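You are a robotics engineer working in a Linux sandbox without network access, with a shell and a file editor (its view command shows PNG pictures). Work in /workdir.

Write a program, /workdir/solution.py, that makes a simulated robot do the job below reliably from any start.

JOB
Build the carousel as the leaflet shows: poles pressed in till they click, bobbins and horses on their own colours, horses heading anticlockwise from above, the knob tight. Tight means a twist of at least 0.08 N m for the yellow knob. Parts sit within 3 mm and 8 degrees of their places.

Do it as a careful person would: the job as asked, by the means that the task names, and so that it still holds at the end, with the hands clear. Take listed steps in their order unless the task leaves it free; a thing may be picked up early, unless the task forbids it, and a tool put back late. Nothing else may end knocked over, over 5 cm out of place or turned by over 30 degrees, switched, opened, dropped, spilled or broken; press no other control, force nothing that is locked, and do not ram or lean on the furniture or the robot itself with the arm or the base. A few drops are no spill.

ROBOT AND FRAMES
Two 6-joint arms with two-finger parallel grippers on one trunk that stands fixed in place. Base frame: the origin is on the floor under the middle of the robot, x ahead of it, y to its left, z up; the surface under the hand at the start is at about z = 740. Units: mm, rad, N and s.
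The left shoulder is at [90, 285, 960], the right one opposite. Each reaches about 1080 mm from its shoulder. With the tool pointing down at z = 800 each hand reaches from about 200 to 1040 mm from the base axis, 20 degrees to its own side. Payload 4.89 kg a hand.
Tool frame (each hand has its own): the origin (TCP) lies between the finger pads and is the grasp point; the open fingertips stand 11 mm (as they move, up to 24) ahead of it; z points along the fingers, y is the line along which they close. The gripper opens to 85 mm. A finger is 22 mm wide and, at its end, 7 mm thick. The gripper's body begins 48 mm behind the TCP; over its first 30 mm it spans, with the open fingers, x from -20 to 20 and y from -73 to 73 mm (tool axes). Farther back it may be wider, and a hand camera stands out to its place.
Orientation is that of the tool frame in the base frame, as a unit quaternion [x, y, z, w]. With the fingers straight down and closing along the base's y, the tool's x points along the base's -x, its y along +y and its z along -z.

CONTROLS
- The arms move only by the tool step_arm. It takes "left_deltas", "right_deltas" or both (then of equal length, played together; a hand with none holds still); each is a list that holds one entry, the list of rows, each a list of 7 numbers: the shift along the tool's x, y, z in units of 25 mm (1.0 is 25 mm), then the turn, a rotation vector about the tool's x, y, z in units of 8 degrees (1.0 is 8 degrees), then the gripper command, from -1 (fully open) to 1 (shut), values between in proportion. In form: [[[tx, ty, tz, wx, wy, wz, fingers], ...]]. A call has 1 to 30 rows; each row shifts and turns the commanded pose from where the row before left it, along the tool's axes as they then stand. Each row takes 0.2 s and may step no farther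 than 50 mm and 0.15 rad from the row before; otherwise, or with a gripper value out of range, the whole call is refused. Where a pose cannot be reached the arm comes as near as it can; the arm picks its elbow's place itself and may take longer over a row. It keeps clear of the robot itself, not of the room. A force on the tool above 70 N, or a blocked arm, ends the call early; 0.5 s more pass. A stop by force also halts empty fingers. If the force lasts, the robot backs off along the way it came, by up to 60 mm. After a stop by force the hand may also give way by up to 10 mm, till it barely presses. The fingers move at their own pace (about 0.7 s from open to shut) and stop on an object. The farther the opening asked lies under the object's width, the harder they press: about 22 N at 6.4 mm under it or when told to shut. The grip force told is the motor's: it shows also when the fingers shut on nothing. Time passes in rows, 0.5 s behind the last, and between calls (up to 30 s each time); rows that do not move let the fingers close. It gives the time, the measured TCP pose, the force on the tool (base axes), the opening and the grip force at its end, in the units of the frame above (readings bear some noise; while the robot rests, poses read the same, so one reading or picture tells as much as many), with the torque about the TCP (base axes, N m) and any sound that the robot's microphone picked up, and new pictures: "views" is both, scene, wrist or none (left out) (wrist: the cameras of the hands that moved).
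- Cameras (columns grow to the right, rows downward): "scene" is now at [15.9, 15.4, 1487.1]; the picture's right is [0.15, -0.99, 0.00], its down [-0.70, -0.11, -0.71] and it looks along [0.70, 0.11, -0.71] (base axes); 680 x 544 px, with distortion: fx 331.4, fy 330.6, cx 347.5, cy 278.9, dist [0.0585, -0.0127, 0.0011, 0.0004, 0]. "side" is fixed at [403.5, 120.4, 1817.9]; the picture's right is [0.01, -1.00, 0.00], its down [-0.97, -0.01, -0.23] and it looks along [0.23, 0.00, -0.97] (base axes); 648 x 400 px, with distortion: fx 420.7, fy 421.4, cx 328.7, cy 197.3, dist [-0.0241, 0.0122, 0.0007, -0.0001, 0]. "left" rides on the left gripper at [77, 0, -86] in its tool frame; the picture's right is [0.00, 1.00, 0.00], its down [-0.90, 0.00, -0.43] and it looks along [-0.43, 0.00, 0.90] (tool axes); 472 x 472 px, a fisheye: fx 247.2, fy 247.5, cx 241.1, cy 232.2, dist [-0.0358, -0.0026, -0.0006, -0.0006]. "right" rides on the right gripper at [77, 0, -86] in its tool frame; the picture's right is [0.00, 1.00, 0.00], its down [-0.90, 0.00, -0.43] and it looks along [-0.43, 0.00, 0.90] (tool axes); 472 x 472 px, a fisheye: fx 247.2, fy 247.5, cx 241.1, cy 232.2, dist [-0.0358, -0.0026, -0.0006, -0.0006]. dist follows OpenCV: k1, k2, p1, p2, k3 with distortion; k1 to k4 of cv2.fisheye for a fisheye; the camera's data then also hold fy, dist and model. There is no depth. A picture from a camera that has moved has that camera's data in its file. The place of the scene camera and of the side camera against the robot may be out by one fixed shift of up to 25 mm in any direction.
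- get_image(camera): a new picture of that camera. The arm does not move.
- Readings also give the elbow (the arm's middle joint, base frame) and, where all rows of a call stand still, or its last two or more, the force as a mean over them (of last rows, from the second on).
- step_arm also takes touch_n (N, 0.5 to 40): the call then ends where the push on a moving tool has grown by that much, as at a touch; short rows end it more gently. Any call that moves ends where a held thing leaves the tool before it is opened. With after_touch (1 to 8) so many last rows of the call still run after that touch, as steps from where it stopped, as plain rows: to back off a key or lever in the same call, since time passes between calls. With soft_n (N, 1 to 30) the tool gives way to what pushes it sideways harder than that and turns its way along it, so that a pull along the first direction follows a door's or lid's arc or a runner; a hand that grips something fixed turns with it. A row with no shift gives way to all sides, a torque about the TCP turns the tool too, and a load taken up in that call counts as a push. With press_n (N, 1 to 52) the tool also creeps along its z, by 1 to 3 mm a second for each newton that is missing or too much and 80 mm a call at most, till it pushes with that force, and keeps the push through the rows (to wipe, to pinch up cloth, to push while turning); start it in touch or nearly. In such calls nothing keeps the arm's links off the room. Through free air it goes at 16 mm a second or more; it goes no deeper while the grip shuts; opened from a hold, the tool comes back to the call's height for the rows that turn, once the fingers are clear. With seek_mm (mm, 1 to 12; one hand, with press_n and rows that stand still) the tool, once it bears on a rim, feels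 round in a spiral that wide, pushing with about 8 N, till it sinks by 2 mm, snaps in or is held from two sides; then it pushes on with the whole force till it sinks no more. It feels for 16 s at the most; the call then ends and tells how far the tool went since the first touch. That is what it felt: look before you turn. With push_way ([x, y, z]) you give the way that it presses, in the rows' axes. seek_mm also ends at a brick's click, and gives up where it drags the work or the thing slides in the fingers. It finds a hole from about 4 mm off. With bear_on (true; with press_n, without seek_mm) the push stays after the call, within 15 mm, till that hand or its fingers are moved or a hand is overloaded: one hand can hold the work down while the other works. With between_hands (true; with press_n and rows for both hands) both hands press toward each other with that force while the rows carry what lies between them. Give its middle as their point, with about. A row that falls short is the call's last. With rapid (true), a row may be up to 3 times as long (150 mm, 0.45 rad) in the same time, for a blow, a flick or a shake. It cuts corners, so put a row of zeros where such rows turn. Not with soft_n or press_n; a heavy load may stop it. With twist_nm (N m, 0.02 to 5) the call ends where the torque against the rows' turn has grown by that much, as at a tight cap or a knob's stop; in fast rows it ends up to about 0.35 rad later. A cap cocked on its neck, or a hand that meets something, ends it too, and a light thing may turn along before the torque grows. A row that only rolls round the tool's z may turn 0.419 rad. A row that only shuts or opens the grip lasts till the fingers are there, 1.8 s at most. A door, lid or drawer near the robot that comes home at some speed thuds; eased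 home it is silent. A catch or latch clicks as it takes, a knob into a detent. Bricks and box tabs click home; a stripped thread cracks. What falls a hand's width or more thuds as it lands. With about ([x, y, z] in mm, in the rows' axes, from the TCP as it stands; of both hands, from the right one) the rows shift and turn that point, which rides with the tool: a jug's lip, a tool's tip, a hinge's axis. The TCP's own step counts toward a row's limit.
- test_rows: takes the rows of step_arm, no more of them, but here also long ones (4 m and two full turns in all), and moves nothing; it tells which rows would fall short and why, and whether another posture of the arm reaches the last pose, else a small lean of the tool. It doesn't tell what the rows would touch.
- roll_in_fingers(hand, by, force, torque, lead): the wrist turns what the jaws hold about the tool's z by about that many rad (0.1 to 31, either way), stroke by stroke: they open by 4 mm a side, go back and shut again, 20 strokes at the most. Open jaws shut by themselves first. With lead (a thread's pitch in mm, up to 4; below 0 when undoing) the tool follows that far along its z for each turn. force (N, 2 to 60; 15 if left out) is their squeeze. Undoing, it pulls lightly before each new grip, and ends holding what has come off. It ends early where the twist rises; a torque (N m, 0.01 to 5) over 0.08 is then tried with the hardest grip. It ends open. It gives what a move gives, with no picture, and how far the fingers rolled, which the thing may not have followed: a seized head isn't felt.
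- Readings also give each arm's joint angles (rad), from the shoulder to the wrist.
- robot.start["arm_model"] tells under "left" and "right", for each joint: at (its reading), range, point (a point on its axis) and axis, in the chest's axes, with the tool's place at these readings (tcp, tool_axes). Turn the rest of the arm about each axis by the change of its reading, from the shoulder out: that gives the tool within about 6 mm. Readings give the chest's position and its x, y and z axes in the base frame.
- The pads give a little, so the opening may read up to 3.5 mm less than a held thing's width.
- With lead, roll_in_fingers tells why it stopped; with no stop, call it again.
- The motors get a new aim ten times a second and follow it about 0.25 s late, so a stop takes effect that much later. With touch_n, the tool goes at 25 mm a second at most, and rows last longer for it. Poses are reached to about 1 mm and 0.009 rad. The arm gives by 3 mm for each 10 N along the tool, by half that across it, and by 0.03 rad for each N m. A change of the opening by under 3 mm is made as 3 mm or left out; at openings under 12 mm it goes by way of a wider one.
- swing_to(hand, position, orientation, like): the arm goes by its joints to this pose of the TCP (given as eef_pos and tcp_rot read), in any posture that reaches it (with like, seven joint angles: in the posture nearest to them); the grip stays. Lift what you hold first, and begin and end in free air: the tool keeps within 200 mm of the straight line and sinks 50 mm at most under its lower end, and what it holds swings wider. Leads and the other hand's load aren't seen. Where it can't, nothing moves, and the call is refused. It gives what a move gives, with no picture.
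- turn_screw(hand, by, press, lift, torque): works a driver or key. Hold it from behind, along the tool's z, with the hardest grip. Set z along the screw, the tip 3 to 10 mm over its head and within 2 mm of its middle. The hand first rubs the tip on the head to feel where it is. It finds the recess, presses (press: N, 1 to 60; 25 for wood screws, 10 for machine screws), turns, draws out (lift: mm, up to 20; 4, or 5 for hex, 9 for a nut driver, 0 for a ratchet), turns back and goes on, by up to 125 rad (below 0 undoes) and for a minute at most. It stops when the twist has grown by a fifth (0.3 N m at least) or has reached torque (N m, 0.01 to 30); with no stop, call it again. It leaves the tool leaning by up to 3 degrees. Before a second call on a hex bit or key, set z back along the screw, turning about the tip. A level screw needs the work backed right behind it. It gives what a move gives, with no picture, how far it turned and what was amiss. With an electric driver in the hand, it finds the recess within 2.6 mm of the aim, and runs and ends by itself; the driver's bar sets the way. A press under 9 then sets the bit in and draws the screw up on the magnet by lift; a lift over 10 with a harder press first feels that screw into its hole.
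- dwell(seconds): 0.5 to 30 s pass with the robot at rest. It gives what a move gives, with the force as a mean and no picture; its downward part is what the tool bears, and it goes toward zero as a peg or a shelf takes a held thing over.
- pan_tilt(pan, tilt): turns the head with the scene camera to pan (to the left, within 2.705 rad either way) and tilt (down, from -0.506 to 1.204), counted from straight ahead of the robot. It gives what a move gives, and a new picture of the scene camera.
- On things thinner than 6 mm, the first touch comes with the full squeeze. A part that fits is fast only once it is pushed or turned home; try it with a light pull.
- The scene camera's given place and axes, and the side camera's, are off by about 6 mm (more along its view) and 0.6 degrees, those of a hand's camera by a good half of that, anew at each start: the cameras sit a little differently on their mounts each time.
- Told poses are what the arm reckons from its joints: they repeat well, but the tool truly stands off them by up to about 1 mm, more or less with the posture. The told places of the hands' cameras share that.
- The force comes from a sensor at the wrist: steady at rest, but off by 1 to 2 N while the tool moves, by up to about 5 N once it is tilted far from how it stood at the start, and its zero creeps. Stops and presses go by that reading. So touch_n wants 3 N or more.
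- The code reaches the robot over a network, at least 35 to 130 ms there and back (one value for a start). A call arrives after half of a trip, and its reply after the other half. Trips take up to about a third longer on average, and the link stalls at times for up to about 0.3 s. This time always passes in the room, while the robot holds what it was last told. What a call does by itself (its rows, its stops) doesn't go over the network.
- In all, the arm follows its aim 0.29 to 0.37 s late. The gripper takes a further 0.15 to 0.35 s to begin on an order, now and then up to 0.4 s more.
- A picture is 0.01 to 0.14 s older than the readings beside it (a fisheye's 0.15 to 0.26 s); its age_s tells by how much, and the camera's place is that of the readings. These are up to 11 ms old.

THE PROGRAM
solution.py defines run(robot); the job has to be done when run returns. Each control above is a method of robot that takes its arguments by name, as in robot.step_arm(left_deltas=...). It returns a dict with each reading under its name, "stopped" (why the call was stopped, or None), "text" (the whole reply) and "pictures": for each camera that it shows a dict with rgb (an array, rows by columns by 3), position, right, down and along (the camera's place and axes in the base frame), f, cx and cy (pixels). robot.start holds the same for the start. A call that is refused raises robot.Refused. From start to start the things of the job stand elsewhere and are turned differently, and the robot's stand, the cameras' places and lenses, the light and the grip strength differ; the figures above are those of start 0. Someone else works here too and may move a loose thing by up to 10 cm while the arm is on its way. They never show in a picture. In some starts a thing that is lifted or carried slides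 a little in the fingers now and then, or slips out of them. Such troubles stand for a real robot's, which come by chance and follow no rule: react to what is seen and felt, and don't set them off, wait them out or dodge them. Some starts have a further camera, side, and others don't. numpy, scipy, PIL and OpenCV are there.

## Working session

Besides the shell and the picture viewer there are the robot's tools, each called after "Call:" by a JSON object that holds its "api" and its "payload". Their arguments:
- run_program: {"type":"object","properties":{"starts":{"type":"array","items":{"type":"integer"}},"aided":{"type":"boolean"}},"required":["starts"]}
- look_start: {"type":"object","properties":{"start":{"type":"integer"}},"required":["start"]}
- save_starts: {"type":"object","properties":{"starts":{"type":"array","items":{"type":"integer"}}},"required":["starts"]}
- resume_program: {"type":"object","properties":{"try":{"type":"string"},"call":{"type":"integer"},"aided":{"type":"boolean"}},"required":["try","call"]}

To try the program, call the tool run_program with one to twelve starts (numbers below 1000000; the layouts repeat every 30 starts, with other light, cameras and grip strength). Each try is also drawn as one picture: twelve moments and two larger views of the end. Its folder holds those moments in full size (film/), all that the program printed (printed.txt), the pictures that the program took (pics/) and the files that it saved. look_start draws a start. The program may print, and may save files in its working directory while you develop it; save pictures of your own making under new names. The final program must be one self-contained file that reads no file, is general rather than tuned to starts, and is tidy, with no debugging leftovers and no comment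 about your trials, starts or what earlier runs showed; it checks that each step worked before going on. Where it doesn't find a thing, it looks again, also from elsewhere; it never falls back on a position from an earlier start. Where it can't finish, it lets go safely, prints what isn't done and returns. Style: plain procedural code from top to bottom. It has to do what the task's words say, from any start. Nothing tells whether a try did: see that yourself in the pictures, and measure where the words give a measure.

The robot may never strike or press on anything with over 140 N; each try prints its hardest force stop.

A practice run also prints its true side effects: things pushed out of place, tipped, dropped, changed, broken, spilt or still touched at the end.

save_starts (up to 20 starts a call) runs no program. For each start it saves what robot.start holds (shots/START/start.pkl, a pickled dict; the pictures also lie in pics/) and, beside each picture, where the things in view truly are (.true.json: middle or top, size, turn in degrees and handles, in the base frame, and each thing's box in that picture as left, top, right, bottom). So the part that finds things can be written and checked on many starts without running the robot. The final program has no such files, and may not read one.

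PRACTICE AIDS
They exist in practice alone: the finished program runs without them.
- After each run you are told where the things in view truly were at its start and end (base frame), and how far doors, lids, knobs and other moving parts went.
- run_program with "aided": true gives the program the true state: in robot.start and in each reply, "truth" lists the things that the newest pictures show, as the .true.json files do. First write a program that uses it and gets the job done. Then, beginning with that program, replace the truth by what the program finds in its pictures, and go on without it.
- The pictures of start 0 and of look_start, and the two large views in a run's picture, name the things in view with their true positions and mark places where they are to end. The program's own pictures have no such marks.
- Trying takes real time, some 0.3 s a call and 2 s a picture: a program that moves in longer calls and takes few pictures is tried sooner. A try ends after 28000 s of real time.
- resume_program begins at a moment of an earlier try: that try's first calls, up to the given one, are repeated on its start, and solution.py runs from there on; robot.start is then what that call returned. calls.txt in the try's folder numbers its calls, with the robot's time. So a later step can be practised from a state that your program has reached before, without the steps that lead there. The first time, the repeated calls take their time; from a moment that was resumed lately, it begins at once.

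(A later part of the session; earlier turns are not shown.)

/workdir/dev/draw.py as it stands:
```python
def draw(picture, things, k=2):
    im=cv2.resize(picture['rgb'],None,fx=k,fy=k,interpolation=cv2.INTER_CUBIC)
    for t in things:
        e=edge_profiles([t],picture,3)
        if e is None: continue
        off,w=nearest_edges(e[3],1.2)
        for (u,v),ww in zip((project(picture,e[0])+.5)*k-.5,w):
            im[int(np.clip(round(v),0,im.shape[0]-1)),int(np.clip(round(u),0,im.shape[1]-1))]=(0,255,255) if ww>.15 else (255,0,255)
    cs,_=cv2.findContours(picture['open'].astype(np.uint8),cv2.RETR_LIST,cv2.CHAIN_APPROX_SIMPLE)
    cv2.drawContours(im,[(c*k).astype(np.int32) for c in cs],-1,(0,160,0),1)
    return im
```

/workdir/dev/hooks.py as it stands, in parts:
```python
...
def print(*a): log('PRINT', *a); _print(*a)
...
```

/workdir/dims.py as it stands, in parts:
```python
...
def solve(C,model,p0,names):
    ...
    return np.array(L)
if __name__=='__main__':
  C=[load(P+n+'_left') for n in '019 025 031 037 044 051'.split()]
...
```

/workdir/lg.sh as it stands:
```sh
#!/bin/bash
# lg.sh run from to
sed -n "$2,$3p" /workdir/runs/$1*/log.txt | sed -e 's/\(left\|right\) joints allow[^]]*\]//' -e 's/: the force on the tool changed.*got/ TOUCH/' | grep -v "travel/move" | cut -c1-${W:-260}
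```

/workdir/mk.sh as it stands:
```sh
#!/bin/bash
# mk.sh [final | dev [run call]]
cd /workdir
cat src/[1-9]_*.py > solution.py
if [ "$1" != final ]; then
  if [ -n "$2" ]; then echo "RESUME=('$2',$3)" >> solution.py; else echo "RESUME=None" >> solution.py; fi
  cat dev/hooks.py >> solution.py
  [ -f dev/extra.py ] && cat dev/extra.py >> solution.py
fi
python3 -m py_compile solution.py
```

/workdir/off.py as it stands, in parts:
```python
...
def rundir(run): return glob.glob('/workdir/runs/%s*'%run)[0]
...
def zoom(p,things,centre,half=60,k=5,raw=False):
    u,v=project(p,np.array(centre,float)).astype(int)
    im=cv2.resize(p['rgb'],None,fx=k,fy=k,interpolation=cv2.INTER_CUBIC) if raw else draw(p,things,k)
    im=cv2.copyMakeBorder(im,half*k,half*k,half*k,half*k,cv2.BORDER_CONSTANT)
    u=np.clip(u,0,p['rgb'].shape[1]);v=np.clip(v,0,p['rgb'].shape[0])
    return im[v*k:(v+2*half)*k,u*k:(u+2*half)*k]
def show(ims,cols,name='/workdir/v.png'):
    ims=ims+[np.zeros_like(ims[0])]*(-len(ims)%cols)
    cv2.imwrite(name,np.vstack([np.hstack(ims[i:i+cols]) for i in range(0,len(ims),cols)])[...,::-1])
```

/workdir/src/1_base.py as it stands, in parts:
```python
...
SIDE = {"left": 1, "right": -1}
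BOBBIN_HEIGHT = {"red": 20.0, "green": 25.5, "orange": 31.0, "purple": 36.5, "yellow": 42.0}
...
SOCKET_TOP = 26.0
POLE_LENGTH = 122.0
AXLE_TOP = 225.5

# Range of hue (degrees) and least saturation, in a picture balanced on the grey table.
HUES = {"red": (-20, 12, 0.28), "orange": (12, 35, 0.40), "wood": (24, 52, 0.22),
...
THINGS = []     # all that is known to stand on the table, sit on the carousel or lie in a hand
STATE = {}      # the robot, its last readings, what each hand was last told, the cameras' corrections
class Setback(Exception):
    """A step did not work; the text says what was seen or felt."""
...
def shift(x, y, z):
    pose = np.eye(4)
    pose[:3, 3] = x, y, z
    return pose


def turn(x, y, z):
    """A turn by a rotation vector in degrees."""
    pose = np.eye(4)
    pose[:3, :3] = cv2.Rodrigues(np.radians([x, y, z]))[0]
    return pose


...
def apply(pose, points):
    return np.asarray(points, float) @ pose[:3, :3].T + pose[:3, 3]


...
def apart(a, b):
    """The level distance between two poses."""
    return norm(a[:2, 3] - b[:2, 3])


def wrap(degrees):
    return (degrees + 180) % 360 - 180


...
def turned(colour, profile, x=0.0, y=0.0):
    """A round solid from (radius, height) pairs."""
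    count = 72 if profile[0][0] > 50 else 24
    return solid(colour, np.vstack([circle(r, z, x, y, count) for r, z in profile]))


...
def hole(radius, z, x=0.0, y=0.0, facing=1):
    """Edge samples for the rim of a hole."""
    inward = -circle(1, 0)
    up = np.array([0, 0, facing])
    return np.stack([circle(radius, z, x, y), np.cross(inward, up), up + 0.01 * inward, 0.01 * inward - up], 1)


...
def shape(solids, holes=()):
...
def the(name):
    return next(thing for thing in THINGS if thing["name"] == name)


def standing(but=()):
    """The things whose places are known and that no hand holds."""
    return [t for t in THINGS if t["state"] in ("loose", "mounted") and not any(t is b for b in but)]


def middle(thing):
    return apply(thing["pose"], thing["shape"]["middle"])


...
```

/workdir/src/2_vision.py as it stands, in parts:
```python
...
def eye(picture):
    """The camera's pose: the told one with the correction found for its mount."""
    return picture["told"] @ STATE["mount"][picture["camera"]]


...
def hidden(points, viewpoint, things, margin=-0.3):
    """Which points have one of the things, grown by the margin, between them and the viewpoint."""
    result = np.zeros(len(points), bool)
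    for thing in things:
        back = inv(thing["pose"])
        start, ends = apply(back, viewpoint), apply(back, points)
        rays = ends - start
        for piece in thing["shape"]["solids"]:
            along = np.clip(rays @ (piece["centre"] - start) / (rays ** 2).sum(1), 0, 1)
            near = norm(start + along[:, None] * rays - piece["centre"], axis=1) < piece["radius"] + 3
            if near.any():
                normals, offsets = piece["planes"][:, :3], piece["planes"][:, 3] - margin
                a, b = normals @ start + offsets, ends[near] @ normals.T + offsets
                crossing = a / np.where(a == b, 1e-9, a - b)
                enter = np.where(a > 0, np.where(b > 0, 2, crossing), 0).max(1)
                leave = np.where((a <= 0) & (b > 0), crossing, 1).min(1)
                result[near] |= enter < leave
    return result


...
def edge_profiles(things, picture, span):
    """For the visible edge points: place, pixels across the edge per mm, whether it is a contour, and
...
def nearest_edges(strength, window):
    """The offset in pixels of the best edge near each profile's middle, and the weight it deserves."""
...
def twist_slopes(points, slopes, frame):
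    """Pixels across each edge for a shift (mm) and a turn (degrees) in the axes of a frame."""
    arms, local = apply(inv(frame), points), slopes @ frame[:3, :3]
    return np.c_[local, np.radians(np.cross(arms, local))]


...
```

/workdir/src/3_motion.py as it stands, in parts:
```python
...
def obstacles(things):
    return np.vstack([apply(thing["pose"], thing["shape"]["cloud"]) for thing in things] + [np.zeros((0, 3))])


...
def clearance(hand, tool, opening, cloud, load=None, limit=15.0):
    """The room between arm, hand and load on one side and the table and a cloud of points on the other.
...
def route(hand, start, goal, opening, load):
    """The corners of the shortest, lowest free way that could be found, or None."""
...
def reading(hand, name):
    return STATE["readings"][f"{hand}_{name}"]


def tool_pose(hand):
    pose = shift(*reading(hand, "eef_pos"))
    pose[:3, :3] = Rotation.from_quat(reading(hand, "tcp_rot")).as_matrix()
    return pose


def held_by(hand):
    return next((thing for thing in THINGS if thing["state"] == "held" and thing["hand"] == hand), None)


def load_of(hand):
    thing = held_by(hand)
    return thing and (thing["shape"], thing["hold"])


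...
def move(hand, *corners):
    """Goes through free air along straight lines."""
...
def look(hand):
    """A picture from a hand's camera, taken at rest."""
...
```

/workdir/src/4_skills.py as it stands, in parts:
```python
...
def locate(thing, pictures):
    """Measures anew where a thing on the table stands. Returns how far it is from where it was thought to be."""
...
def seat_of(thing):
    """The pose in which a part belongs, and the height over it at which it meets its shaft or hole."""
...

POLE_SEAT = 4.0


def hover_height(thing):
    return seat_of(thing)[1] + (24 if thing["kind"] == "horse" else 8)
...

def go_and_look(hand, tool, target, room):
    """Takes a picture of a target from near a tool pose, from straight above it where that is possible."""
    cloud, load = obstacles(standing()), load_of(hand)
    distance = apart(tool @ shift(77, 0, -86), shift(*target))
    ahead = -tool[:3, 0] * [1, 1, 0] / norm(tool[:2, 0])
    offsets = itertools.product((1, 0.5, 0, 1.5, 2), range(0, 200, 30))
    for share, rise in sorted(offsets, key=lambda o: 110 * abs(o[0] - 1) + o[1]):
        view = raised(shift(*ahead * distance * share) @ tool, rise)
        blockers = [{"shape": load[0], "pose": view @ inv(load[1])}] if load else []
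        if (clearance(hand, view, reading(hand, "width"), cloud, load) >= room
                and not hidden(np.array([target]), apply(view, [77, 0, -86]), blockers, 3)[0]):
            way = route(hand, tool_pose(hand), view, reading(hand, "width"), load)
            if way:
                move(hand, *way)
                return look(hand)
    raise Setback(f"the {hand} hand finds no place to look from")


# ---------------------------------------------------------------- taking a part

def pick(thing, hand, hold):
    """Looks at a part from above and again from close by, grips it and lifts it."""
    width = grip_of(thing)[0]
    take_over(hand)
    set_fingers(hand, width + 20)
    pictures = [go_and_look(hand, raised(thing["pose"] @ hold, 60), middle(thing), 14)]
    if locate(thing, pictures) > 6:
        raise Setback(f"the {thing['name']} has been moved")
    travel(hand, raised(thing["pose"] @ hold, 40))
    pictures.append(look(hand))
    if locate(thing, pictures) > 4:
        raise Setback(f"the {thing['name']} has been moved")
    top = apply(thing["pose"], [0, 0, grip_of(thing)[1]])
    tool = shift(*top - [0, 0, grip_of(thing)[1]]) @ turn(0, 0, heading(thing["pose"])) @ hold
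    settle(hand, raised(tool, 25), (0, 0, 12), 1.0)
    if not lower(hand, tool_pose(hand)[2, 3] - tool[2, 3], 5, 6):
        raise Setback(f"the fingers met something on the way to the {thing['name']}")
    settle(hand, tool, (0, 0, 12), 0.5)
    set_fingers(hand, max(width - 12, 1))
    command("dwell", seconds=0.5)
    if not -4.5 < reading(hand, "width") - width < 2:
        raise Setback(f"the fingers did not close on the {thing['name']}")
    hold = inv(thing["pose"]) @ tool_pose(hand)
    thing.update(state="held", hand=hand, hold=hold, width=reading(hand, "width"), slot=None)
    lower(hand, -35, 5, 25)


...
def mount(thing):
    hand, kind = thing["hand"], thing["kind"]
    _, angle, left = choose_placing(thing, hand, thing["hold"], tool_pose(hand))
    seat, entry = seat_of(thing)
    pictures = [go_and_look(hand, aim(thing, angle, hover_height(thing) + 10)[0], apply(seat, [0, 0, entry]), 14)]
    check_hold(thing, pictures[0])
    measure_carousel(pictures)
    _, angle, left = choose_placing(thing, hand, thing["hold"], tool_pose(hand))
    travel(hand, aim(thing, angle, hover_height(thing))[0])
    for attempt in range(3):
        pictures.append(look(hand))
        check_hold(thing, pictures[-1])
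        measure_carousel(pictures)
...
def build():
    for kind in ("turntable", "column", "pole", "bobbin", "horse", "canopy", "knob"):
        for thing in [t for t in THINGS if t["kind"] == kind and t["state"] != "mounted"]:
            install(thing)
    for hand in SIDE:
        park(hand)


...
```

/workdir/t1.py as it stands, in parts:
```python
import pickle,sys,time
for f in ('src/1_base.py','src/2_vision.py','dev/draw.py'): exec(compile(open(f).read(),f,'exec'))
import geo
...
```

```bash
cd /workdir && python3 - <<'E'
s=open('src/4_skills.py').read()
a=s.index("def go_and_look"); b=s.index("# ---------------------------------------------------------------- taking a part")
s=s[:a]+'''def go_and_look(hand, tool, target):
    """Takes a picture of a target from near a tool pose, from straight above it where that is possible."""
    cloud, load = obstacles(standing()), load_of(hand)
    over = shift(*(target - apply(tool, CAMERA)) * [1, 1, 0]) @ tool
    offsets = itertools.product(range(-120, 121, 30), range(-120, 121, 30), range(0, 241, 30))
    for offset in sorted(offsets, key=lambda o: norm(o) + 0.4 * apart(shift(*o) @ over, tool)):
        view = shift(*offset) @ over
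        blockers = [{"shape": load[0], "pose": view @ inv(load[1])}] if load else []
        if (not hidden(np.array([target]), apply(view, CAMERA), blockers, 8)[0]
                and clearance(hand, view, reading(hand, "width"), cloud, load) >= 14):
            way = route(hand, tool_pose(hand), view, reading(hand, "width"), load)
            if way:
                move(hand, *way)
                return look(hand)
    raise Setback(f"the {hand} hand finds no place to look from")


'''+s[b:]
s=s.replace(", middle(thing), 14)",", middle(thing))").replace("apply(seat, [0, 0, entry]), 14)","apply(seat, [0, 0, entry]))").replace("POLE_SEAT = 4.0\n\n\n","")
open('src/4_skills.py','w').write(s)
s=open('src/1_base.py').read()
s=s.replace("POLE_LENGTH = 122.0\n","POLE_LENGTH = 122.0\nPOLE_SEAT = 12.0\nCAMERA = (77, 0, -86)\n")
open('src/1_base.py','w').write(s)
s=open('src/3_motion.py').read()
s=s.replace("[77, 0, -86]","CAMERA")
open('src/3_motion.py','w').write(s)
s=open('src/2_vision.py').read()
s=s.replace('< piece["radius"] + 3','< piece["radius"] + margin + 2')
open('src/2_vision.py','w').write(s)
E
cat > dev/extra.py <<'E'
_restore=restore
def restore(d):
    _restore(d)
    for t in THINGS:
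        if t['kind']=='pole': t['pose']=seat_of(t)[0]
E
./mk.sh dev 010_start3 461; sed -n 460,463p runs/010_start3/calls.txt | cut -c1-150
```

```text
460 842.4 s dwell
461 842.4 s get_image
462 844.8 s step_arm
463 849.5 s step_arm
```

Call:
{"api": "resume_program", "payload": {"try": "010_start3", "call": 461, "aided": true}}

```text
start 3: the program ran to its end; ended at 1264 s after 226 calls; force stops 0; side effects: ca knob on the floor; picture: runs/011_start3/film.png
truly, at the start (base frame, mm): carousel foot middle [686.0, 64.0, 853.0], turned -87.0 degrees; carousel turntable middle [716.0, 278.0, 758.0], turned -2.0 degrees; centre column middle [544.0, 479.0, 792.0], turned 22.0 degrees; red bobbin middle [542.0, 88.0, 750.0], turned 119.0 degrees; red horse middle [479.0, 21.0, 769.0], turned -91.0 degrees; yellow bobbin middle [535.0, -260.0, 761.0], turned 132.0 degrees; yellow horse middle [461.0, 241.0, 769.0], turned -103.0 degrees; green bobbin middle [552.0, 38.0, 753.0], turned 49.0 degrees; green horse middle [814.0, 509.0, 769.0], turned -81.0 degrees; purple bobbin middle [612.0, -309.0, 758.0], turned 146.0 degrees; purple horse middle [632.0, 434.0, 769.0], turned -150.0 degrees; orange bobbin middle [578.0, 192.0, 755.0], turned 34.0 degrees; orange horse middle [478.0, 332.0, 769.0], turned -100.0 degrees; striped canopy middle [675.0, -170.0, 766.0], turned -89.0 degrees; white pole middle [737.0, -337.0, 805.0], turned -99.0 degrees; white pole middle [774.0, -343.0, 805.0], turned -99.0 degrees
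truly, at the end (base frame, mm): carousel foot middle [686.0, 63.0, 853.0], turned -87.0 degrees; carousel turntable middle [686.0, 63.0, 777.0], turned -11.0 degrees; centre column middle [686.0, 63.0, 848.0], turned -2.0 degrees; red bobbin middle [672.0, -5.0, 795.0], turned 93.0 degrees; red horse middle [675.0, -6.0, 821.0], turned -13.0 degrees; yellow bobbin middle [746.0, 29.0, 806.0], turned 132.0 degrees; yellow horse middle [747.0, 32.0, 843.0], turned 61.0 degrees; green bobbin middle [736.0, 111.0, 798.0], turned 71.0 degrees; green horse middle [735.0, 112.0, 827.0], turned 133.0 degrees; purple bobbin middle [657.0, 127.0, 803.0], turned -150.0 degrees; purple horse middle [654.0, 126.0, 837.0], turned -154.0 degrees; orange bobbin middle [616.0, 55.0, 801.0], turned 45.0 degrees; orange horse middle [616.0, 53.0, 832.0], turned -82.0 degrees; striped canopy middle [685.0, 63.0, 926.0], turned -77.0 degrees; white pole middle [737.0, 111.0, 832.0], turned -58.0 degrees; white pole middle [656.0, 127.0, 832.0], turned -25.0 degrees
the knob has been moved
```

```bash
cd /workdir && ./lg.sh 011 1 400 | grep -v "pick/\|settle\|fit rack\|fit foot\|go_and_look\|release\|loose\|fit turntable" | cut -c1-210 | sed -n '1,/===== knob/p'; W=420 ./lg.sh 011 1 400 | sed -n '/===== knob/,$p' | grep -v settle
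```

```text
===== red horse call 462 real 582
   grip red horse ('right', 'tilt 28', array([-6.7,  0. , 42.6]), 'roll -44') dt 0.5
   fit red horse held 1 pics [477] share 0.65 moved [-0.6  0.2 -1.8] [0.5 1.8 0.4] at [616.6 -29.6 926.1] lean 1.7 TRUE-err [-0.2  0.6 -0.9] tilt 0 yaw 0.5
   fit red horse held 1 pics [480] share 0.73 moved [-0.5  0.1 -1.2] [0.2 1.2 0.2] at [668.9  -4.7 915.6] lean 1.3 TRUE-err [-1.   0.8 -2.4] tilt 2 yaw 0.0
#483 t879 mount/lower r 23 {'touch_n': 3.5} [664.6  -3.8 921.7] F [-2.1  0.6 -1.1] w 20.0 g 22.9 
#484 t883 mount/lower r 17 {'touch_n': 8} [665.1  -3.5 838.5] F [-2.   0.2 -0.9] w 20.0 g 23.1 
   fit red horse mounted 1 pics [488] share 0.70 moved [-0.5  0.3 -2.5] [-0.2 -0.5 -2.1] at [670.8  -4.9 788.5] lean 0.5 TRUE-err [-1.   1.6 -3.5] tilt 0 yaw 0.0
===== green horse call 488 real 643
   grip green horse ('left', 'tilt 28', array([ 6.7, -0. , 42.6]), 'roll -91') dt 0.2
   fit green horse held 1 pics [506] share 0.64 moved [ 1.  -1.4  0.5] [ 0.2 -0.1 -0. ] at [813.8  23.  927.4] lean 0.4 TRUE-err [-0.  -1.3 -0.6] tilt 1 yaw 0.1
   fit green horse held 1 pics [509] share 0.74 moved [ 0.3 -0.6 -0.2] [-0.1  0.1  0. ] at [736.2 108.1 917.6] lean 0.2 TRUE-err [-0.4 -2.1 -0.4] tilt 0 yaw -0.7
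#515 t941 mount/lower l 23 {'touch_n': 3.5} [731.1 115.7 918.4] F [0.3 1.7 0.4] w 20.0 g 22.9 
#516 t945 mount/lower l 16 {'touch_n': 8} [731.  115.7 843.2] F [-0.1  2.1  0.7] w 20.0 g 23.3 
#517 t947 mount/lower l 8 {'touch_n': 3.5} [731.  115.9 839.6] F [0.1 1.5 2.8] w 20.0 g 23.1 stopped in row 7 (left hand) TOUCH
   fit green horse mounted 1 pics [522] share 0.93 moved [-0.2 -0.3  1.1] [-0.2 -0.2  0.1] at [736.5 108.4 796.7] lean 0.3 TRUE-err [-0.2 -1.7 -1.3] tilt 0 yaw 0.7
===== orange horse call 522 real 746
   grip orange horse ('left', 'tilt 28', array([-6.7,  0. , 42.6]), 'roll -55') dt 0.4
   fit orange horse held 1 pics [537] share 0.54 moved [-0.5  0.3  0.2] [-0.6 -0.2 -0.5] at [582.5  44.4 926.5] lean 0.6 TRUE-err [-0.2 -0.8  0.5] tilt 0 yaw -0.9
   fit orange horse held 1 pics [540] share 0.65 moved [-0.  -0.1  0.3] [-0.6  0.2 -0.1] at [614.8  52.8 916.2] lean 0.6 TRUE-err [-1.  -1.4  0.2] tilt 1 yaw -0.5
#546 t996 mount/lower l 23 {'touch_n': 3.5} [615.   60.6 918.1] F [-0.7  1.5  0.8] w 20.0 g 23.2 
#547 t1000 mount/lower l 15 {'touch_n': 8} [614.9  60.  846.3] F [-0.5  2.3  1.4] w 20.0 g 22.3 
#548 t1001 mount/lower l 6 {'touch_n': 3.5} [615.1  59.5 845.5] F [-0.6  2.2  2.4] w 20.0 g 22.6 stopped in row 5 (left hand) TOUCH
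   fit orange horse mounted 1 pics [553] share 0.73 moved [-0.   0.2 -0.7] [0.2 0.3 1. ] at [615.2  54.1 800.2] lean 0.4 TRUE-err [-0.3 -1.4 -2.8] tilt 0 yaw 0.4
===== purple horse call 553 real 833
   grip purple horse ('left', 'tilt 28', array([-6.7,  0. , 42.6]), 'roll -11') dt 0.1
   fit purple horse held 1 pics [568] share 0.61 moved [ 0.2 -0.6 -0.6] [-0.4  0.7 -0.7] at [645.8 162.3 924.3] lean 0.7 TRUE-err [-0.1 -1.6 -0.7] tilt 0 yaw -1.0
   fit purple horse held 1 pics [571] share 0.58 moved [ 0.2 -0.1 -0.3] [ 0.3 -0.3  0.2] at [656.3 124.9 915.4] lean 0.4 TRUE-err [-0.  -1.4 -0.6] tilt 1 yaw -0.4
#577 t1047 mount/lower l 23 {'touch_n': 3.5} [661.4 129.1 919.6] F [-1.5  1.4  1.1] w 20.0 g 23.0 
#578 t1051 mount/lower l 14 {'touch_n': 8} [662.  129.4 853.1] F [-1.2  1.4  1. ] w 20.0 g 22.9 
#579 t1053 mount/lower l 6 {'touch_n': 3.5} [661.9 129.7 850.5] F [-1.   1.3  2.5] w 20.0 g 22.5 stopped in row 6 (left hand) TOUCH
   fit purple horse mounted 1 pics [584] share 0.81 moved [ 0.4  0.5 -1.8] [0.1 0.2 0.8] at [656.5 126.1 805.3] lean 0.3 TRUE-err [-0.6 -1.1 -2.7] tilt 0 yaw 0.3
===== yellow horse call 584 real 913
   grip yellow horse ('left', 'tilt 28', array([-6.7,  0. , 42.6]), 'roll -64') dt 0.2
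   fit yellow horse held 1 pics [600] share 0.60 moved [-0.4 -2.6 -0. ] [-1.4  0.7 -0.3] at [764.1 -24.6 926.5] lean 1.6 TRUE-err [-1.2 -1.7 -1.6] tilt 0 yaw -0.1
   fit yellow horse held 1 pics [603] share 0.70 moved [ 0.1 -0.3  0.4] [-0.3  0.1  0.3] at [746.   26.1 917. ] lean 0.6 TRUE-err [-0.8 -2.4 -1. ] tilt 1 yaw -0.2
#609 t1103 mount/lower l 23 {'touch_n': 3.5} [742.8  23.4 917.7] F [ 0.9 -1.   0.2] w 20.0 g 22.9 
#610 t1106 mount/lower l 12 {'touch_n': 8} [742.3  23.1 858. ] F [ 0.7 -0.5  0.2] w 20.0 g 22.9 
#611 t1109 mount/lower l 7 {'touch_n': 3.5} [742.5  22.9 855.2] F [ 0.5 -0.2  1.5] w 20.0 g 22.4 stopped in row 7 (left hand) TOUCH
   fit yellow horse mounted 1 pics [616] share 0.74 moved [-0.4  0.5 -0.2] [-0.3  0.1 -1.1] at [745.6  27.2 812.3] lean 0.3 TRUE-err [-0.2 -2.5 -1.7] tilt 0 yaw -0.3
===== canopy call 616 real 970
   grip canopy ('right', 'tilt 0', array([-0. ,  0. , 59.2]), 'roll -5') dt 0.8
   fit canopy held 1 pics [633] share 0.85 moved [-0.4  1.1 -0.1] [ 0.4 -0.2 -2.4] at [782.  -21.7 983.2] lean 0.3 TRUE-err [-1.   1.2  0.2] tilt 0
   fit canopy held 1 pics [636] share 0.87 moved [ 0.1 -0.   0. ] [-0.1  0.1 -0.1] at [684.9  64.6 973.8] lean 0.1 TRUE-err [-0.1  0.5 -0.2] tilt 0
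#642 t1168 mount/lower r 23 {'touch_n': 3.5} [ 684.9   64.  1009.3] F [-0.5  0.3 -1.5] w 32.4 g 22.1 
#643 t1170 mount/lower r 10 {'touch_n': 8} [684.5  63.5 963. ] F [ 2.5  1.5 -1.4] w 32.4 g 21.9 
#644 t1173 mount/lower r 7 {'touch_n': 3.5} [684.4  63.4 959.1] F [-0.2  0.9 -2.6] w 32.4 g 22.2 stopped in row 7 (right hand) TOUCH
   fit canopy mounted 1 pics [649] share 0.97 moved [ 0.  -0.   0.1] [ 0.1  0.  -0. ] at [684.4  64.2 900. ] lean 0.1 TRUE-err [-0.6  1.1  0. ] tilt 0
===== knob call 649 real 1028
===== knob call 649 real 1028
   grip knob ('left', 'tilt 0', array([-0. ,  0. , 27.6]), 'roll 3') dt 0.3
#651 t1188 pick/set_fingers l 2  [ 378.6  678.8 1080.3] F [-0.4  0.   0.5] w 49.6 g 0.0 
#652 t1192 go_and_look/move l 14  [816.5 553.4 827.8] F [-0.7  0.6  0.5] w 49.6 g 0.1 
   fit knob loose 1 pics [654] share 1.00 moved [ 0.9  0.6 -0. ] [ 0. -0. -0.] at [743.4 531.6 740. ] lean 0.0 
   search knob 0.90 [796. 448. 740.] lean 0  dt 0.0
   fit knob loose 1 pics [657] share 0.80 moved [ 1.5 -0.8 -0.2] [ 0. -0. -0.] at [797.5 447.2 739.8] lean 0.0 
PRINT the knob has been moved
   grip knob ('left', 'tilt 0', array([-0. ,  0. , 27.6]), 'roll -3') dt 0.2
#658 t1199 go_and_look/move l 6  [871.9 467.2 827.5] F [-0.2  0.7  0.7] w 49.6 g 0.1 
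   fit knob loose 1 pics [660] share 1.00 moved [-0.   0.2  0. ] [0. 0. 0.] at [797.5 447.5 739.8] lean 0.0 
   fit knob loose 1 pics [660, 663] share 0.95 moved [ 0.  -0.1  0.1] [-0. -0.  0.] at [797.5 447.3 739.9] lean 0.0 
#665 t1206 pick/lower l 6 {'touch_n': 6} [797.5 447.8 767.4] F [-0.2  0.4  0.7] w 49.6 g 0.2 
#666 t1208 pick/set_fingers l 2  [797.5 447.8 767.3] F [-0.4  0.4  0.9] w 30.0 g 22.9 
#668 t1211 pick/lower l 7 {'touch_n': 25} [797.2 447.5 803. ] F [-0.2  0.2 -0.2] w 30.0 g 22.8 
#669 t1215 go_and_look/move l 17  [ 757.8   40.5 1011.3] F [-0.4  0.7  0.3] w 30.0 g 22.6 
   fit knob held 1 pics [671] share 0.95 moved [ 0.6 -1.  -0.4] [-1.2 -4.2 -0. ] at [759.2  39.  983.6] lean 3.9 
   fit foot loose 19 pics [671] share 0.94 moved [ 0.5 -2.4 -0.4] [-0. -0.  0.] at [684.9  61.8 739.6] lean 0.2 TRUE-err [-0.7 -1.1 -0.7] tilt 0
   fit turntable mounted 16 pics [671] share 0.73 moved [ 0.3 -0.1 -0.3] [-0.   0.   0.4] at [685.2  61.9 758.7] lean 0.4 TRUE-err [-0.7 -1.2 -0.3] tilt 0
   fit knob held 1 pics [674] share 0.95 moved [ 0.3 -0.  -0.2] [ 0.3 -0.3  0. ] at [685.6  61.4 971.8] lean 0.8 
   fit foot loose 19 pics [671, 674] share 0.95 moved [-0.  -0.1 -0. ] [-0. -0.  0.] at [684.9  61.7 739.5] lean 0.2 TRUE-err [-0.8 -1.2 -0.7] tilt 0
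   fit turntable mounted 16 pics [671, 674] share 0.90 moved [ 0.6  0.2 -0.1] [-0.1 -0.   0.2] at [685.8  61.9 758.6] lean 0.3 TRUE-err [-0.1 -1.1 -0.4] tilt 0
#680 t1230 mount/lower l 14 {'touch_n': 3.5} [684.4  62.9 992.4] F [-0.4  0.3  1.5] w 30.0 g 23.0 stopped in row 10 (left hand) TOUCH
#682 t1254 install/mount l 0 {'hand': 'left', 'by': 31, 'force': 20, 'torque': 0.12, 'lead': 2.0} [684.7  62.8 989.3] F [-0.2  0.2  1. ] w 0.0 g 18.1 heard: thud, thud | fingers rolled: 2.618 | strokes: 2 | stopped: the grip shut on nothing
#683 t1256 release/set_fingers l 2  [684.7  62.8 989.3] F [-0.6  0.2 -0.2] w 38.0 g 0.0 
#684 t1257 release/lower l 5 {'touch_n': 12} [ 684.5   62.9 1010.7] F [-0.2  0.6 -0.1] w 38.0 g 0.1 
   fit foot loose 20 pics [686] share 0.86 moved [ 0.  -0.2 -0.2] [ 0.   0.  -0.2] at [684.9  61.5 739.4] lean 0.2 TRUE-err [-0.8 -1.4 -0.9] tilt 0
   fit turntable mounted 16 pics [686] share 0.00 moved [0. 0. 0.] [0. 0. 0.] at [685.8  61.7 758.4] lean 0.3 TRUE-err [-0.2 -1.3 -0.6] tilt 0
   fit knob mounted 1 pics [686] share 0.25 moved [-1.2  0.5 -7.1] [0.  0.1 0.7] at [683.8  61.9 945.7] lean 0.1 
END real 1101 cpu 20
```

View /workdir/runs/011_start3/film.png

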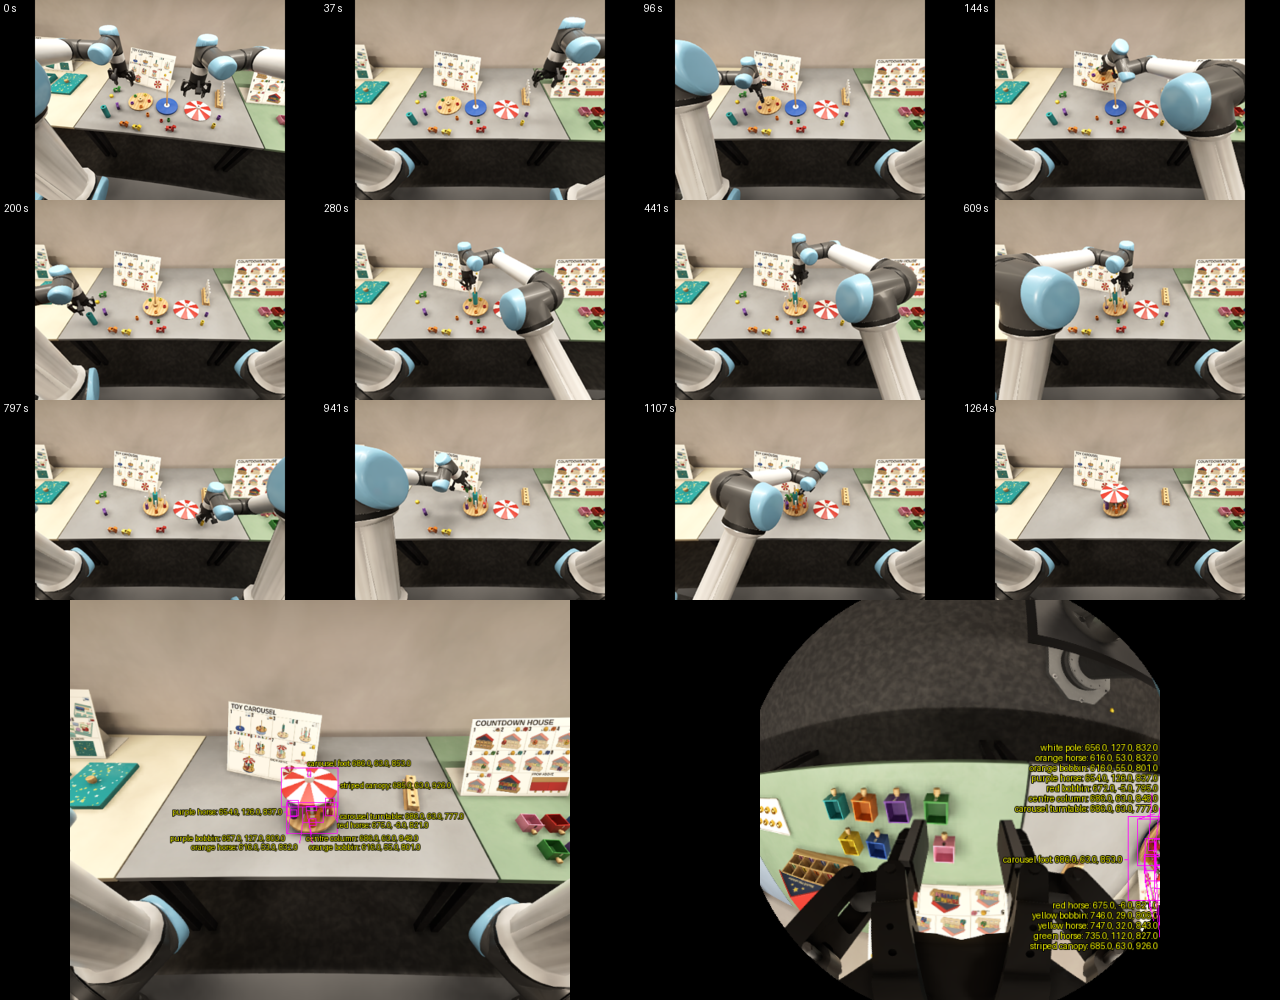

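```bash
cd /workdir && head -3 runs/011_start3/calls.txt; tail -3 runs/011_start3/calls.txt; sed -i 's/            im\[int(np.clip(round(v),0,im.shape\[0\]-1)),int(np.clip(round(u),0,im.shape\[1\]-1))\]=(0,255,255) if ww>.15 else (255,0,255)/            cv2.circle(im,(int(round(u)),int(round(v))),1 if k>3 else 0,(0,255,255) if ww>.15 else (255,0,255),-1)/' dev/draw.py
cat > t2.py <<'E'
from off import *
ims=[]
for r,n,name,half in (('011',663,'knob',55),('011',671,'knob',55),('011',674,'knob',55),('011',477,'red horse',55),('011',506,'green horse',55),('010',378,'orange bobbin',55)):
    p=load(r,n); t=the(name)
    ims.append(zoom(p,[t],middle(t),half,4))
show(ims,3)
E
python3 t2.py
```

```text
1 3.7 s step_arm
2 7.6 s step_arm
3 8.8 s pan_tilt
685 1258.2 s dwell
686 1258.3 s get_image
687 1263.9 s step_arm
```

View /workdir/v.png

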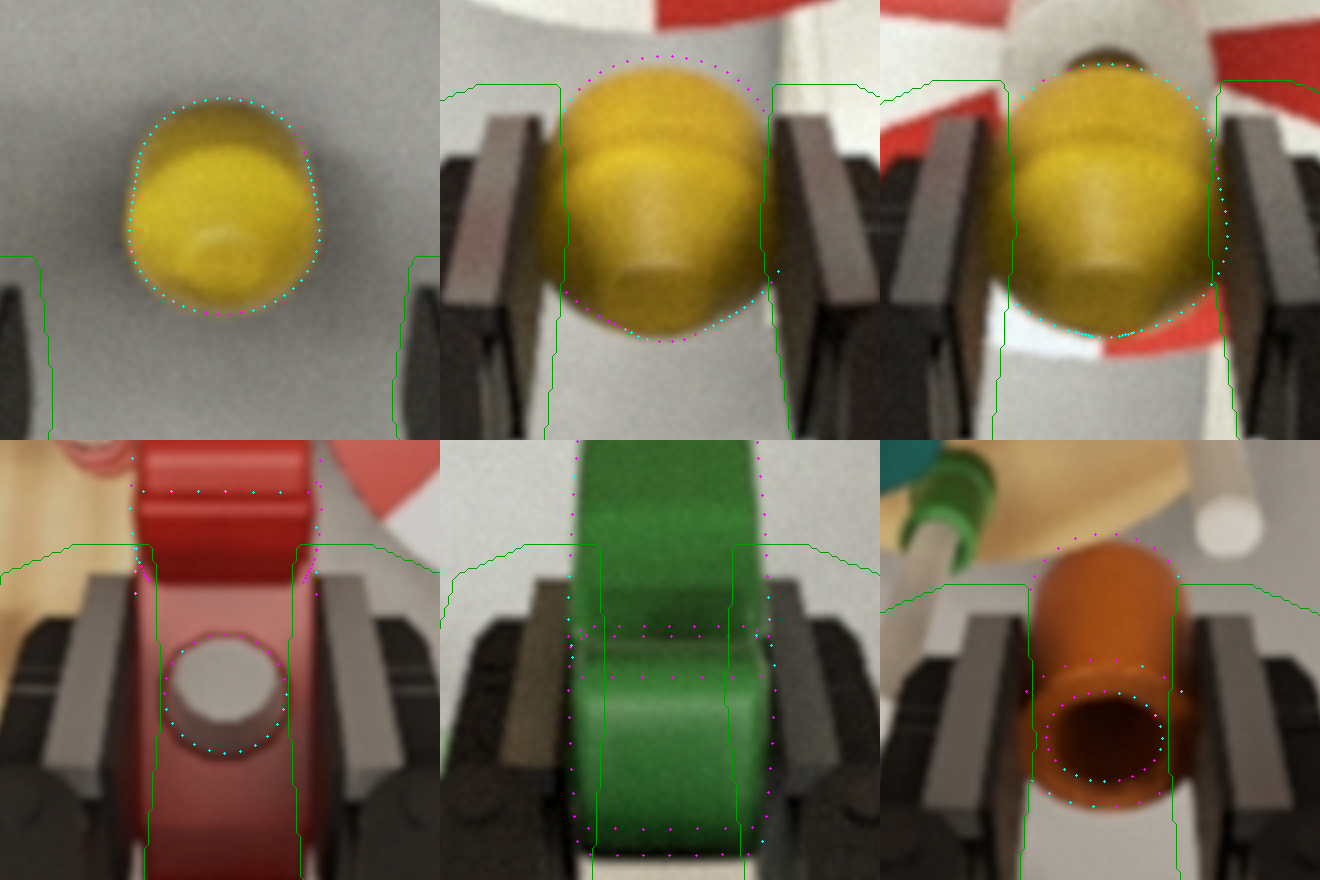

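```bash
cd /workdir && cat > dims4.py <<'E'
from off import *
import re,os
def instances(run):
    """(name, table pose, pictures) for each picked thing: table views and in-hand views brought to the table pose"""
    ns=sorted(int(os.path.basename(f)[:-4]) for f in glob.glob(rundir(run)+'/snap/[0-9]*.pkl'))
    out=[];prev=[];cur=None
    for n in ns:
        p=load(run,n); h=p['camera']
        if h not in SIDE: continue
        t=held_by(h)
        if t is None:
            cur=None; prev=(prev+[(p,[x['pose'].copy() for x in THINGS])])[-2:]; continue
        i=[x is t for x in THINGS].index(True)
        if cur is None:
            table=prev[-1][1][i]; o=inv(t['hold']); o[1,3]=0
            if t['kind']=='horse':
                a=wrap(np.degrees(np.arctan2(inv(o)[0,1],inv(o)[1,1]))); a=a-180*round(a/180); o=o@turn(0,0,-a)
            cur=dict(name=t['name'],kind=t['kind'],colour=t['colour'],pose=table,pics=[q for q,_ in prev],o=o,mount={k:v.copy() for k,v in STATE['mount'].items()}); out.append(cur)
        if len(cur['pics'])<4:
            ch=cur['pose']@inv(tool_pose(h)@cur['o'])
            p['told']=ch@p['told']; p['blockers']=[dict(p['blockers'][0],pose=ch@p['blockers'][0]['pose'])]
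            cur['pics'].append(p)
    return out
def cost(inst,model,it=2,verbose=False):
    for t in THINGS: t['state']='unseen'
    STATE['mount']=inst['mount']
    t=dict(shape=model,pose=inst.setdefault('p2',inst['pose']).copy())
    for k in range(it+1):
        seen=[e for e in (edge_profiles([t],p,5) for p in inst['pics']) if e is not None]
        pts,sl,con,st=(np.concatenate(c) for c in zip(*seen))
        off,w=nearest_edges(st,2.0)
        if k==it: break
        A=twist_slopes(pts,sl,t['pose'])[:,[0,1,2,5]]
        d=np.linalg.solve(A.T*w@A+np.eye(4)*0.5,A.T@(w*off))
        t['pose']=t['pose']@shift(*d[:3])@turn(0,0,d[3]*(inst['kind']=='horse'))
    if verbose: inst['p2']=t['pose']; print('   ',inst['name'],t['pose'][:3,3]-inst['pose'][:3,3],'z',t['pose'][2,3].round(2),'rms',np.sqrt((w*off**2).sum()/w.sum()).round(2),'share',(w>.15).mean().round(2))
    return np.mean(off**2/(off**2+0.8**2))
def optimise(insts,build,theta,names,steps=(0.5,0.25,0.12)):
    theta=np.array(theta,float)
    f=lambda th: np.mean([cost(i,build(i,*th),1) for i in insts])
    for i in insts: cost(i,build(i,*theta),3,True)
    best=f(theta); print('start',best)
    for s in steps:
        for rep in range(4):
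            b0=best
            for j in range(len(theta)):
                for sg in (1,-1):
                    th=theta.copy(); th[j]+=sg*s
                    c=f(th)
                    if c<best-1e-4: best,theta=c,th; break
            if best==b0: break
        print(s,round(best,4),dict(zip(names,theta.round(2).tolist())),flush=True)
        for i in insts: cost(i,build(i,*theta),3,s==steps[-1])
if __name__=='__main__':
    I=instances('010')+instances('011')
    kind=sys.argv[1]; I=[i for i in I if i['kind']==kind]
    def tube(c,r,h,b,hr,hd): b=max(b,.05); return shape([turned(c,[(r-b,0),(r,b),(r,h-b),(r-b,h)])],[hole(hr,h-min(hd,0.25))])
    if kind=='bobbin': optimise(I,lambda i,r,dh,b,hr: tube(i['colour'],r,BOBBIN_HEIGHT[i['colour']]+dh,b,hr,0),[11,0,1,6.7],'r dh b hr'.split())
    if kind=='column': optimise(I,lambda i,r,h,b,hr: tube('teal',r,h,b,hr,0),[18,104,1,6.7],'r h b hr'.split())
    if kind=='knob': optimise(I,lambda i,r,b,h1,r2,h2: shape([turned('yellow',[(r-b,0),(r,max(b,.05)),(r,h1),(r2,h2)])]),[15,1,19.5,5.5,30],'r b h1 r2 h2'.split())
E
time python3 dims4.py bobbin; python3 dims4.py column; python3 dims4.py knob
```

```text
    red bobbin [ 0.04 -0.06  0.63] z 740.39 rms 0.5 share 0.86
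    green bobbin [ 0.15 -0.13  0.13] z 739.71 rms 0.56 share 0.8
    orange bobbin [0.05 0.11 0.73] z 739.2 rms 0.55 share 0.9
    purple bobbin [0.06 0.02 1.32] z 744.32 rms 0.63 share 0.69
    yellow bobbin [0.09 0.12 1.  ] z 739.5 rms 0.49 share 0.91
start 0.36857906463549994
0.5 0.3668 {'r': 11.0, 'dh': 0.0, 'b': 0.5, 'hr': 6.7}
0.25 0.3662 {'r': 11.0, 'dh': -0.25, 'b': 0.5, 'hr': 6.7}
0.12 0.3567 {'r': 10.88, 'dh': -0.25, 'b': 0.38, 'hr': 6.58}
    red bobbin [-0.01 -0.06  0.95] z 740.71 rms 0.48 share 0.86
    green bobbin [ 0.17 -0.11  0.22] z 739.8 rms 0.57 share 0.82
    orange bobbin [0.03 0.09 1.1 ] z 739.57 rms 0.53 share 0.91
    purple bobbin [0.08 0.04 1.85] z 744.86 rms 0.57 share 0.71
    yellow bobbin [0.06 0.13 1.28] z 739.78 rms 0.46 share 0.92
    column [ 0.25 -0.04  0.  ] z 740.74 rms 0.61 share 0.78
start 0.4364734329772747
0.5 0.3776 {'r': 17.5, 'h': 104.5, 'b': 1.0, 'hr': 6.7}
0.25 0.3706 {'r': 17.25, 'h': 104.75, 'b': 0.75, 'hr': 6.45}
0.12 0.3684 {'r': 17.25, 'h': 104.51, 'b': 0.39, 'hr': 6.45}
    column [ 0.27 -0.48  0.31] z 741.05 rms 0.53 share 0.89
    knob [ 0.29 -0.15 -0.28] z 739.52 rms 0.58 share 0.81
start 0.404329856990844
0.5 0.3242 {'r': 14.5, 'b': 2.0, 'h1': 19.5, 'r2': 5.5, 'h2': 30.0}
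0.25 0.2779 {'r': 14.75, 'b': 2.5, 'h1': 19.0, 'r2': 5.75, 'h2': 30.0}
0.12 0.2779 {'r': 14.75, 'b': 2.5, 'h1': 19.0, 'r2': 5.75, 'h2': 30.0}
    knob [ 0.02 -0.26  0.17] z 739.96 rms 0.44 share 0.87
real	0m15.069s
user	0m13.667s
sys	0m1.031s
```

```bash
cd /workdir && python3 - <<'E'
s=open('dims4.py').read()
s=s.replace("""            table=prev[-1][1][i]; o=inv(t['hold']); o[1,3]=0
""","""            load(run,prev[-1][0]['id']); locate(THINGS[i],[q for q,_ in prev]); table=THINGS[i]['pose'].copy(); p=load(run,n); t=THINGS[i]
            o=inv(t['hold']); print(t['name'],'y off',o[1,3].round(2),'z',table[2,3].round(2)); o[1,3]=0
""").replace("I=instances('010')+instances('011')","""
    if not os.path.exists('inst.pkl'): pickle.dump(instances('010')+instances('011'),open('inst.pkl','wb'))
    I=pickle.load(open('inst.pkl','rb'))""")
open('dims4.py','w').write(s)
E
time python3 dims4.py bobbin; python3 dims4.py column; python3 dims4.py knob
```

```text
turntable y off -0.65 z 740.66
column y off -0.6 z 740.58
pole y off -0.53 z 743.15
pole y off 0.17 z 742.69
pole y off -0.52 z 743.01
pole y off 0.13 z 743.34
pole y off -0.71 z 743.07
red bobbin y off 0.38 z 739.47
green bobbin y off -0.2 z 740.29
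orange bobbin y off 0.31 z 739.57
purple bobbin y off -0.09 z 739.4
yellow bobbin y off -0.56 z 739.54
red horse y off -0.03 z 740.64
green horse y off -0.38 z 739.91
orange horse y off -0.1 z 740.76
purple horse y off -0.22 z 740.79
yellow horse y off -0.28 z 739.65
canopy y off -0.33 z 740.39
knob y off -0.38 z 739.92
    red bobbin [-0.11 -0.1   0.84] z 740.31 rms 0.49 share 0.9
    green bobbin [-0.05 -0.22  0.23] z 740.53 rms 0.51 share 0.84
    orange bobbin [-0.13  0.1   0.72] z 740.29 rms 0.5 share 0.91
    purple bobbin [0.18 0.03 0.73] z 740.13 rms 0.64 share 0.78
    yellow bobbin [-0.07  0.12  0.89] z 740.44 rms 0.48 share 0.91
start 0.34300438820189144
0.5 0.343 {'r': 11.0, 'dh': 0.0, 'b': 1.0, 'hr': 6.7}
0.25 0.3323 {'r': 11.0, 'dh': -0.25, 'b': 0.5, 'hr': 6.45}
0.12 0.3265 {'r': 10.88, 'dh': -0.25, 'b': 0.38, 'hr': 6.45}
    red bobbin [-0.18 -0.12  1.13] z 740.6 rms 0.47 share 0.91
    green bobbin [-0.06 -0.22  0.25] z 740.54 rms 0.51 share 0.86
    orange bobbin [-0.22  0.09  1.07] z 740.64 rms 0.46 share 0.94
    purple bobbin [0.21 0.14 1.29] z 740.68 rms 0.65 share 0.81
    yellow bobbin [-0.15  0.17  1.25] z 740.8 rms 0.43 share 0.96
    column [ 0.21 -0.03  0.08] z 740.66 rms 0.61 share 0.79
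start 0.43568094614075237
0.5 0.384 {'r': 17.5, 'h': 104.5, 'b': 1.0, 'hr': 6.7}
0.25 0.384 {'r': 17.5, 'h': 104.5, 'b': 1.0, 'hr': 6.7}
0.12 0.3836 {'r': 17.5, 'h': 104.62, 'b': 1.0, 'hr': 6.7}
    column [ 0.27 -0.32  0.36] z 740.94 rms 0.58 share 0.91
    knob [ 0.25 -0.04 -0.32] z 739.6 rms 0.58 share 0.78
start 0.41458953253758307
0.5 0.3394 {'r': 14.5, 'b': 2.0, 'h1': 19.5, 'r2': 5.5, 'h2': 30.0}
0.25 0.2879 {'r': 14.75, 'b': 2.5, 'h1': 19.0, 'r2': 5.75, 'h2': 30.0}
0.12 0.2876 {'r': 14.75, 'b': 2.62, 'h1': 19.0, 'r2': 5.75, 'h2': 30.0}
    knob [-0.03 -0.13  0.05] z 739.97 rms 0.44 share 0.86
real	0m17.028s
user	0m16.898s
sys	0m2.172s
```

```bash
cd /workdir && cat > t2.py <<'E'
from dims4 import *
I=pickle.load(open('inst.pkl','rb'))
def tube(c,r,h,b,hr): return shape([turned(c,[(r-b,0),(r,b),(r,h-b),(r-b,h)])],[hole(hr,h)])
ims=[]
for i in I:
    if i['name'] in('purple bobbin','yellow bobbin','column'):
        m=tube(i['colour'],11,BOBBIN_HEIGHT[i['colour']],0.8,6.7) if i['kind']=='bobbin' else tube('teal',17.5,104.5,1,6.7)
        cost(i,m,3,True); t=dict(shape=m,pose=i['p2'])
        for p in i['pics']:
            p['open'][:]=True
            ims.append(zoom(p,[t],middle(t)+[0,0,8],42,4))
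show(ims,4)
E
python3 t2.py
```

```text
    column [ 0.18 -0.31  0.45] z 741.03 rms 0.58 share 0.9
    purple bobbin [0.19 0.04 0.68] z 740.08 rms 0.65 share 0.79
    yellow bobbin [-0.06  0.13  0.86] z 740.41 rms 0.47 share 0.91
```

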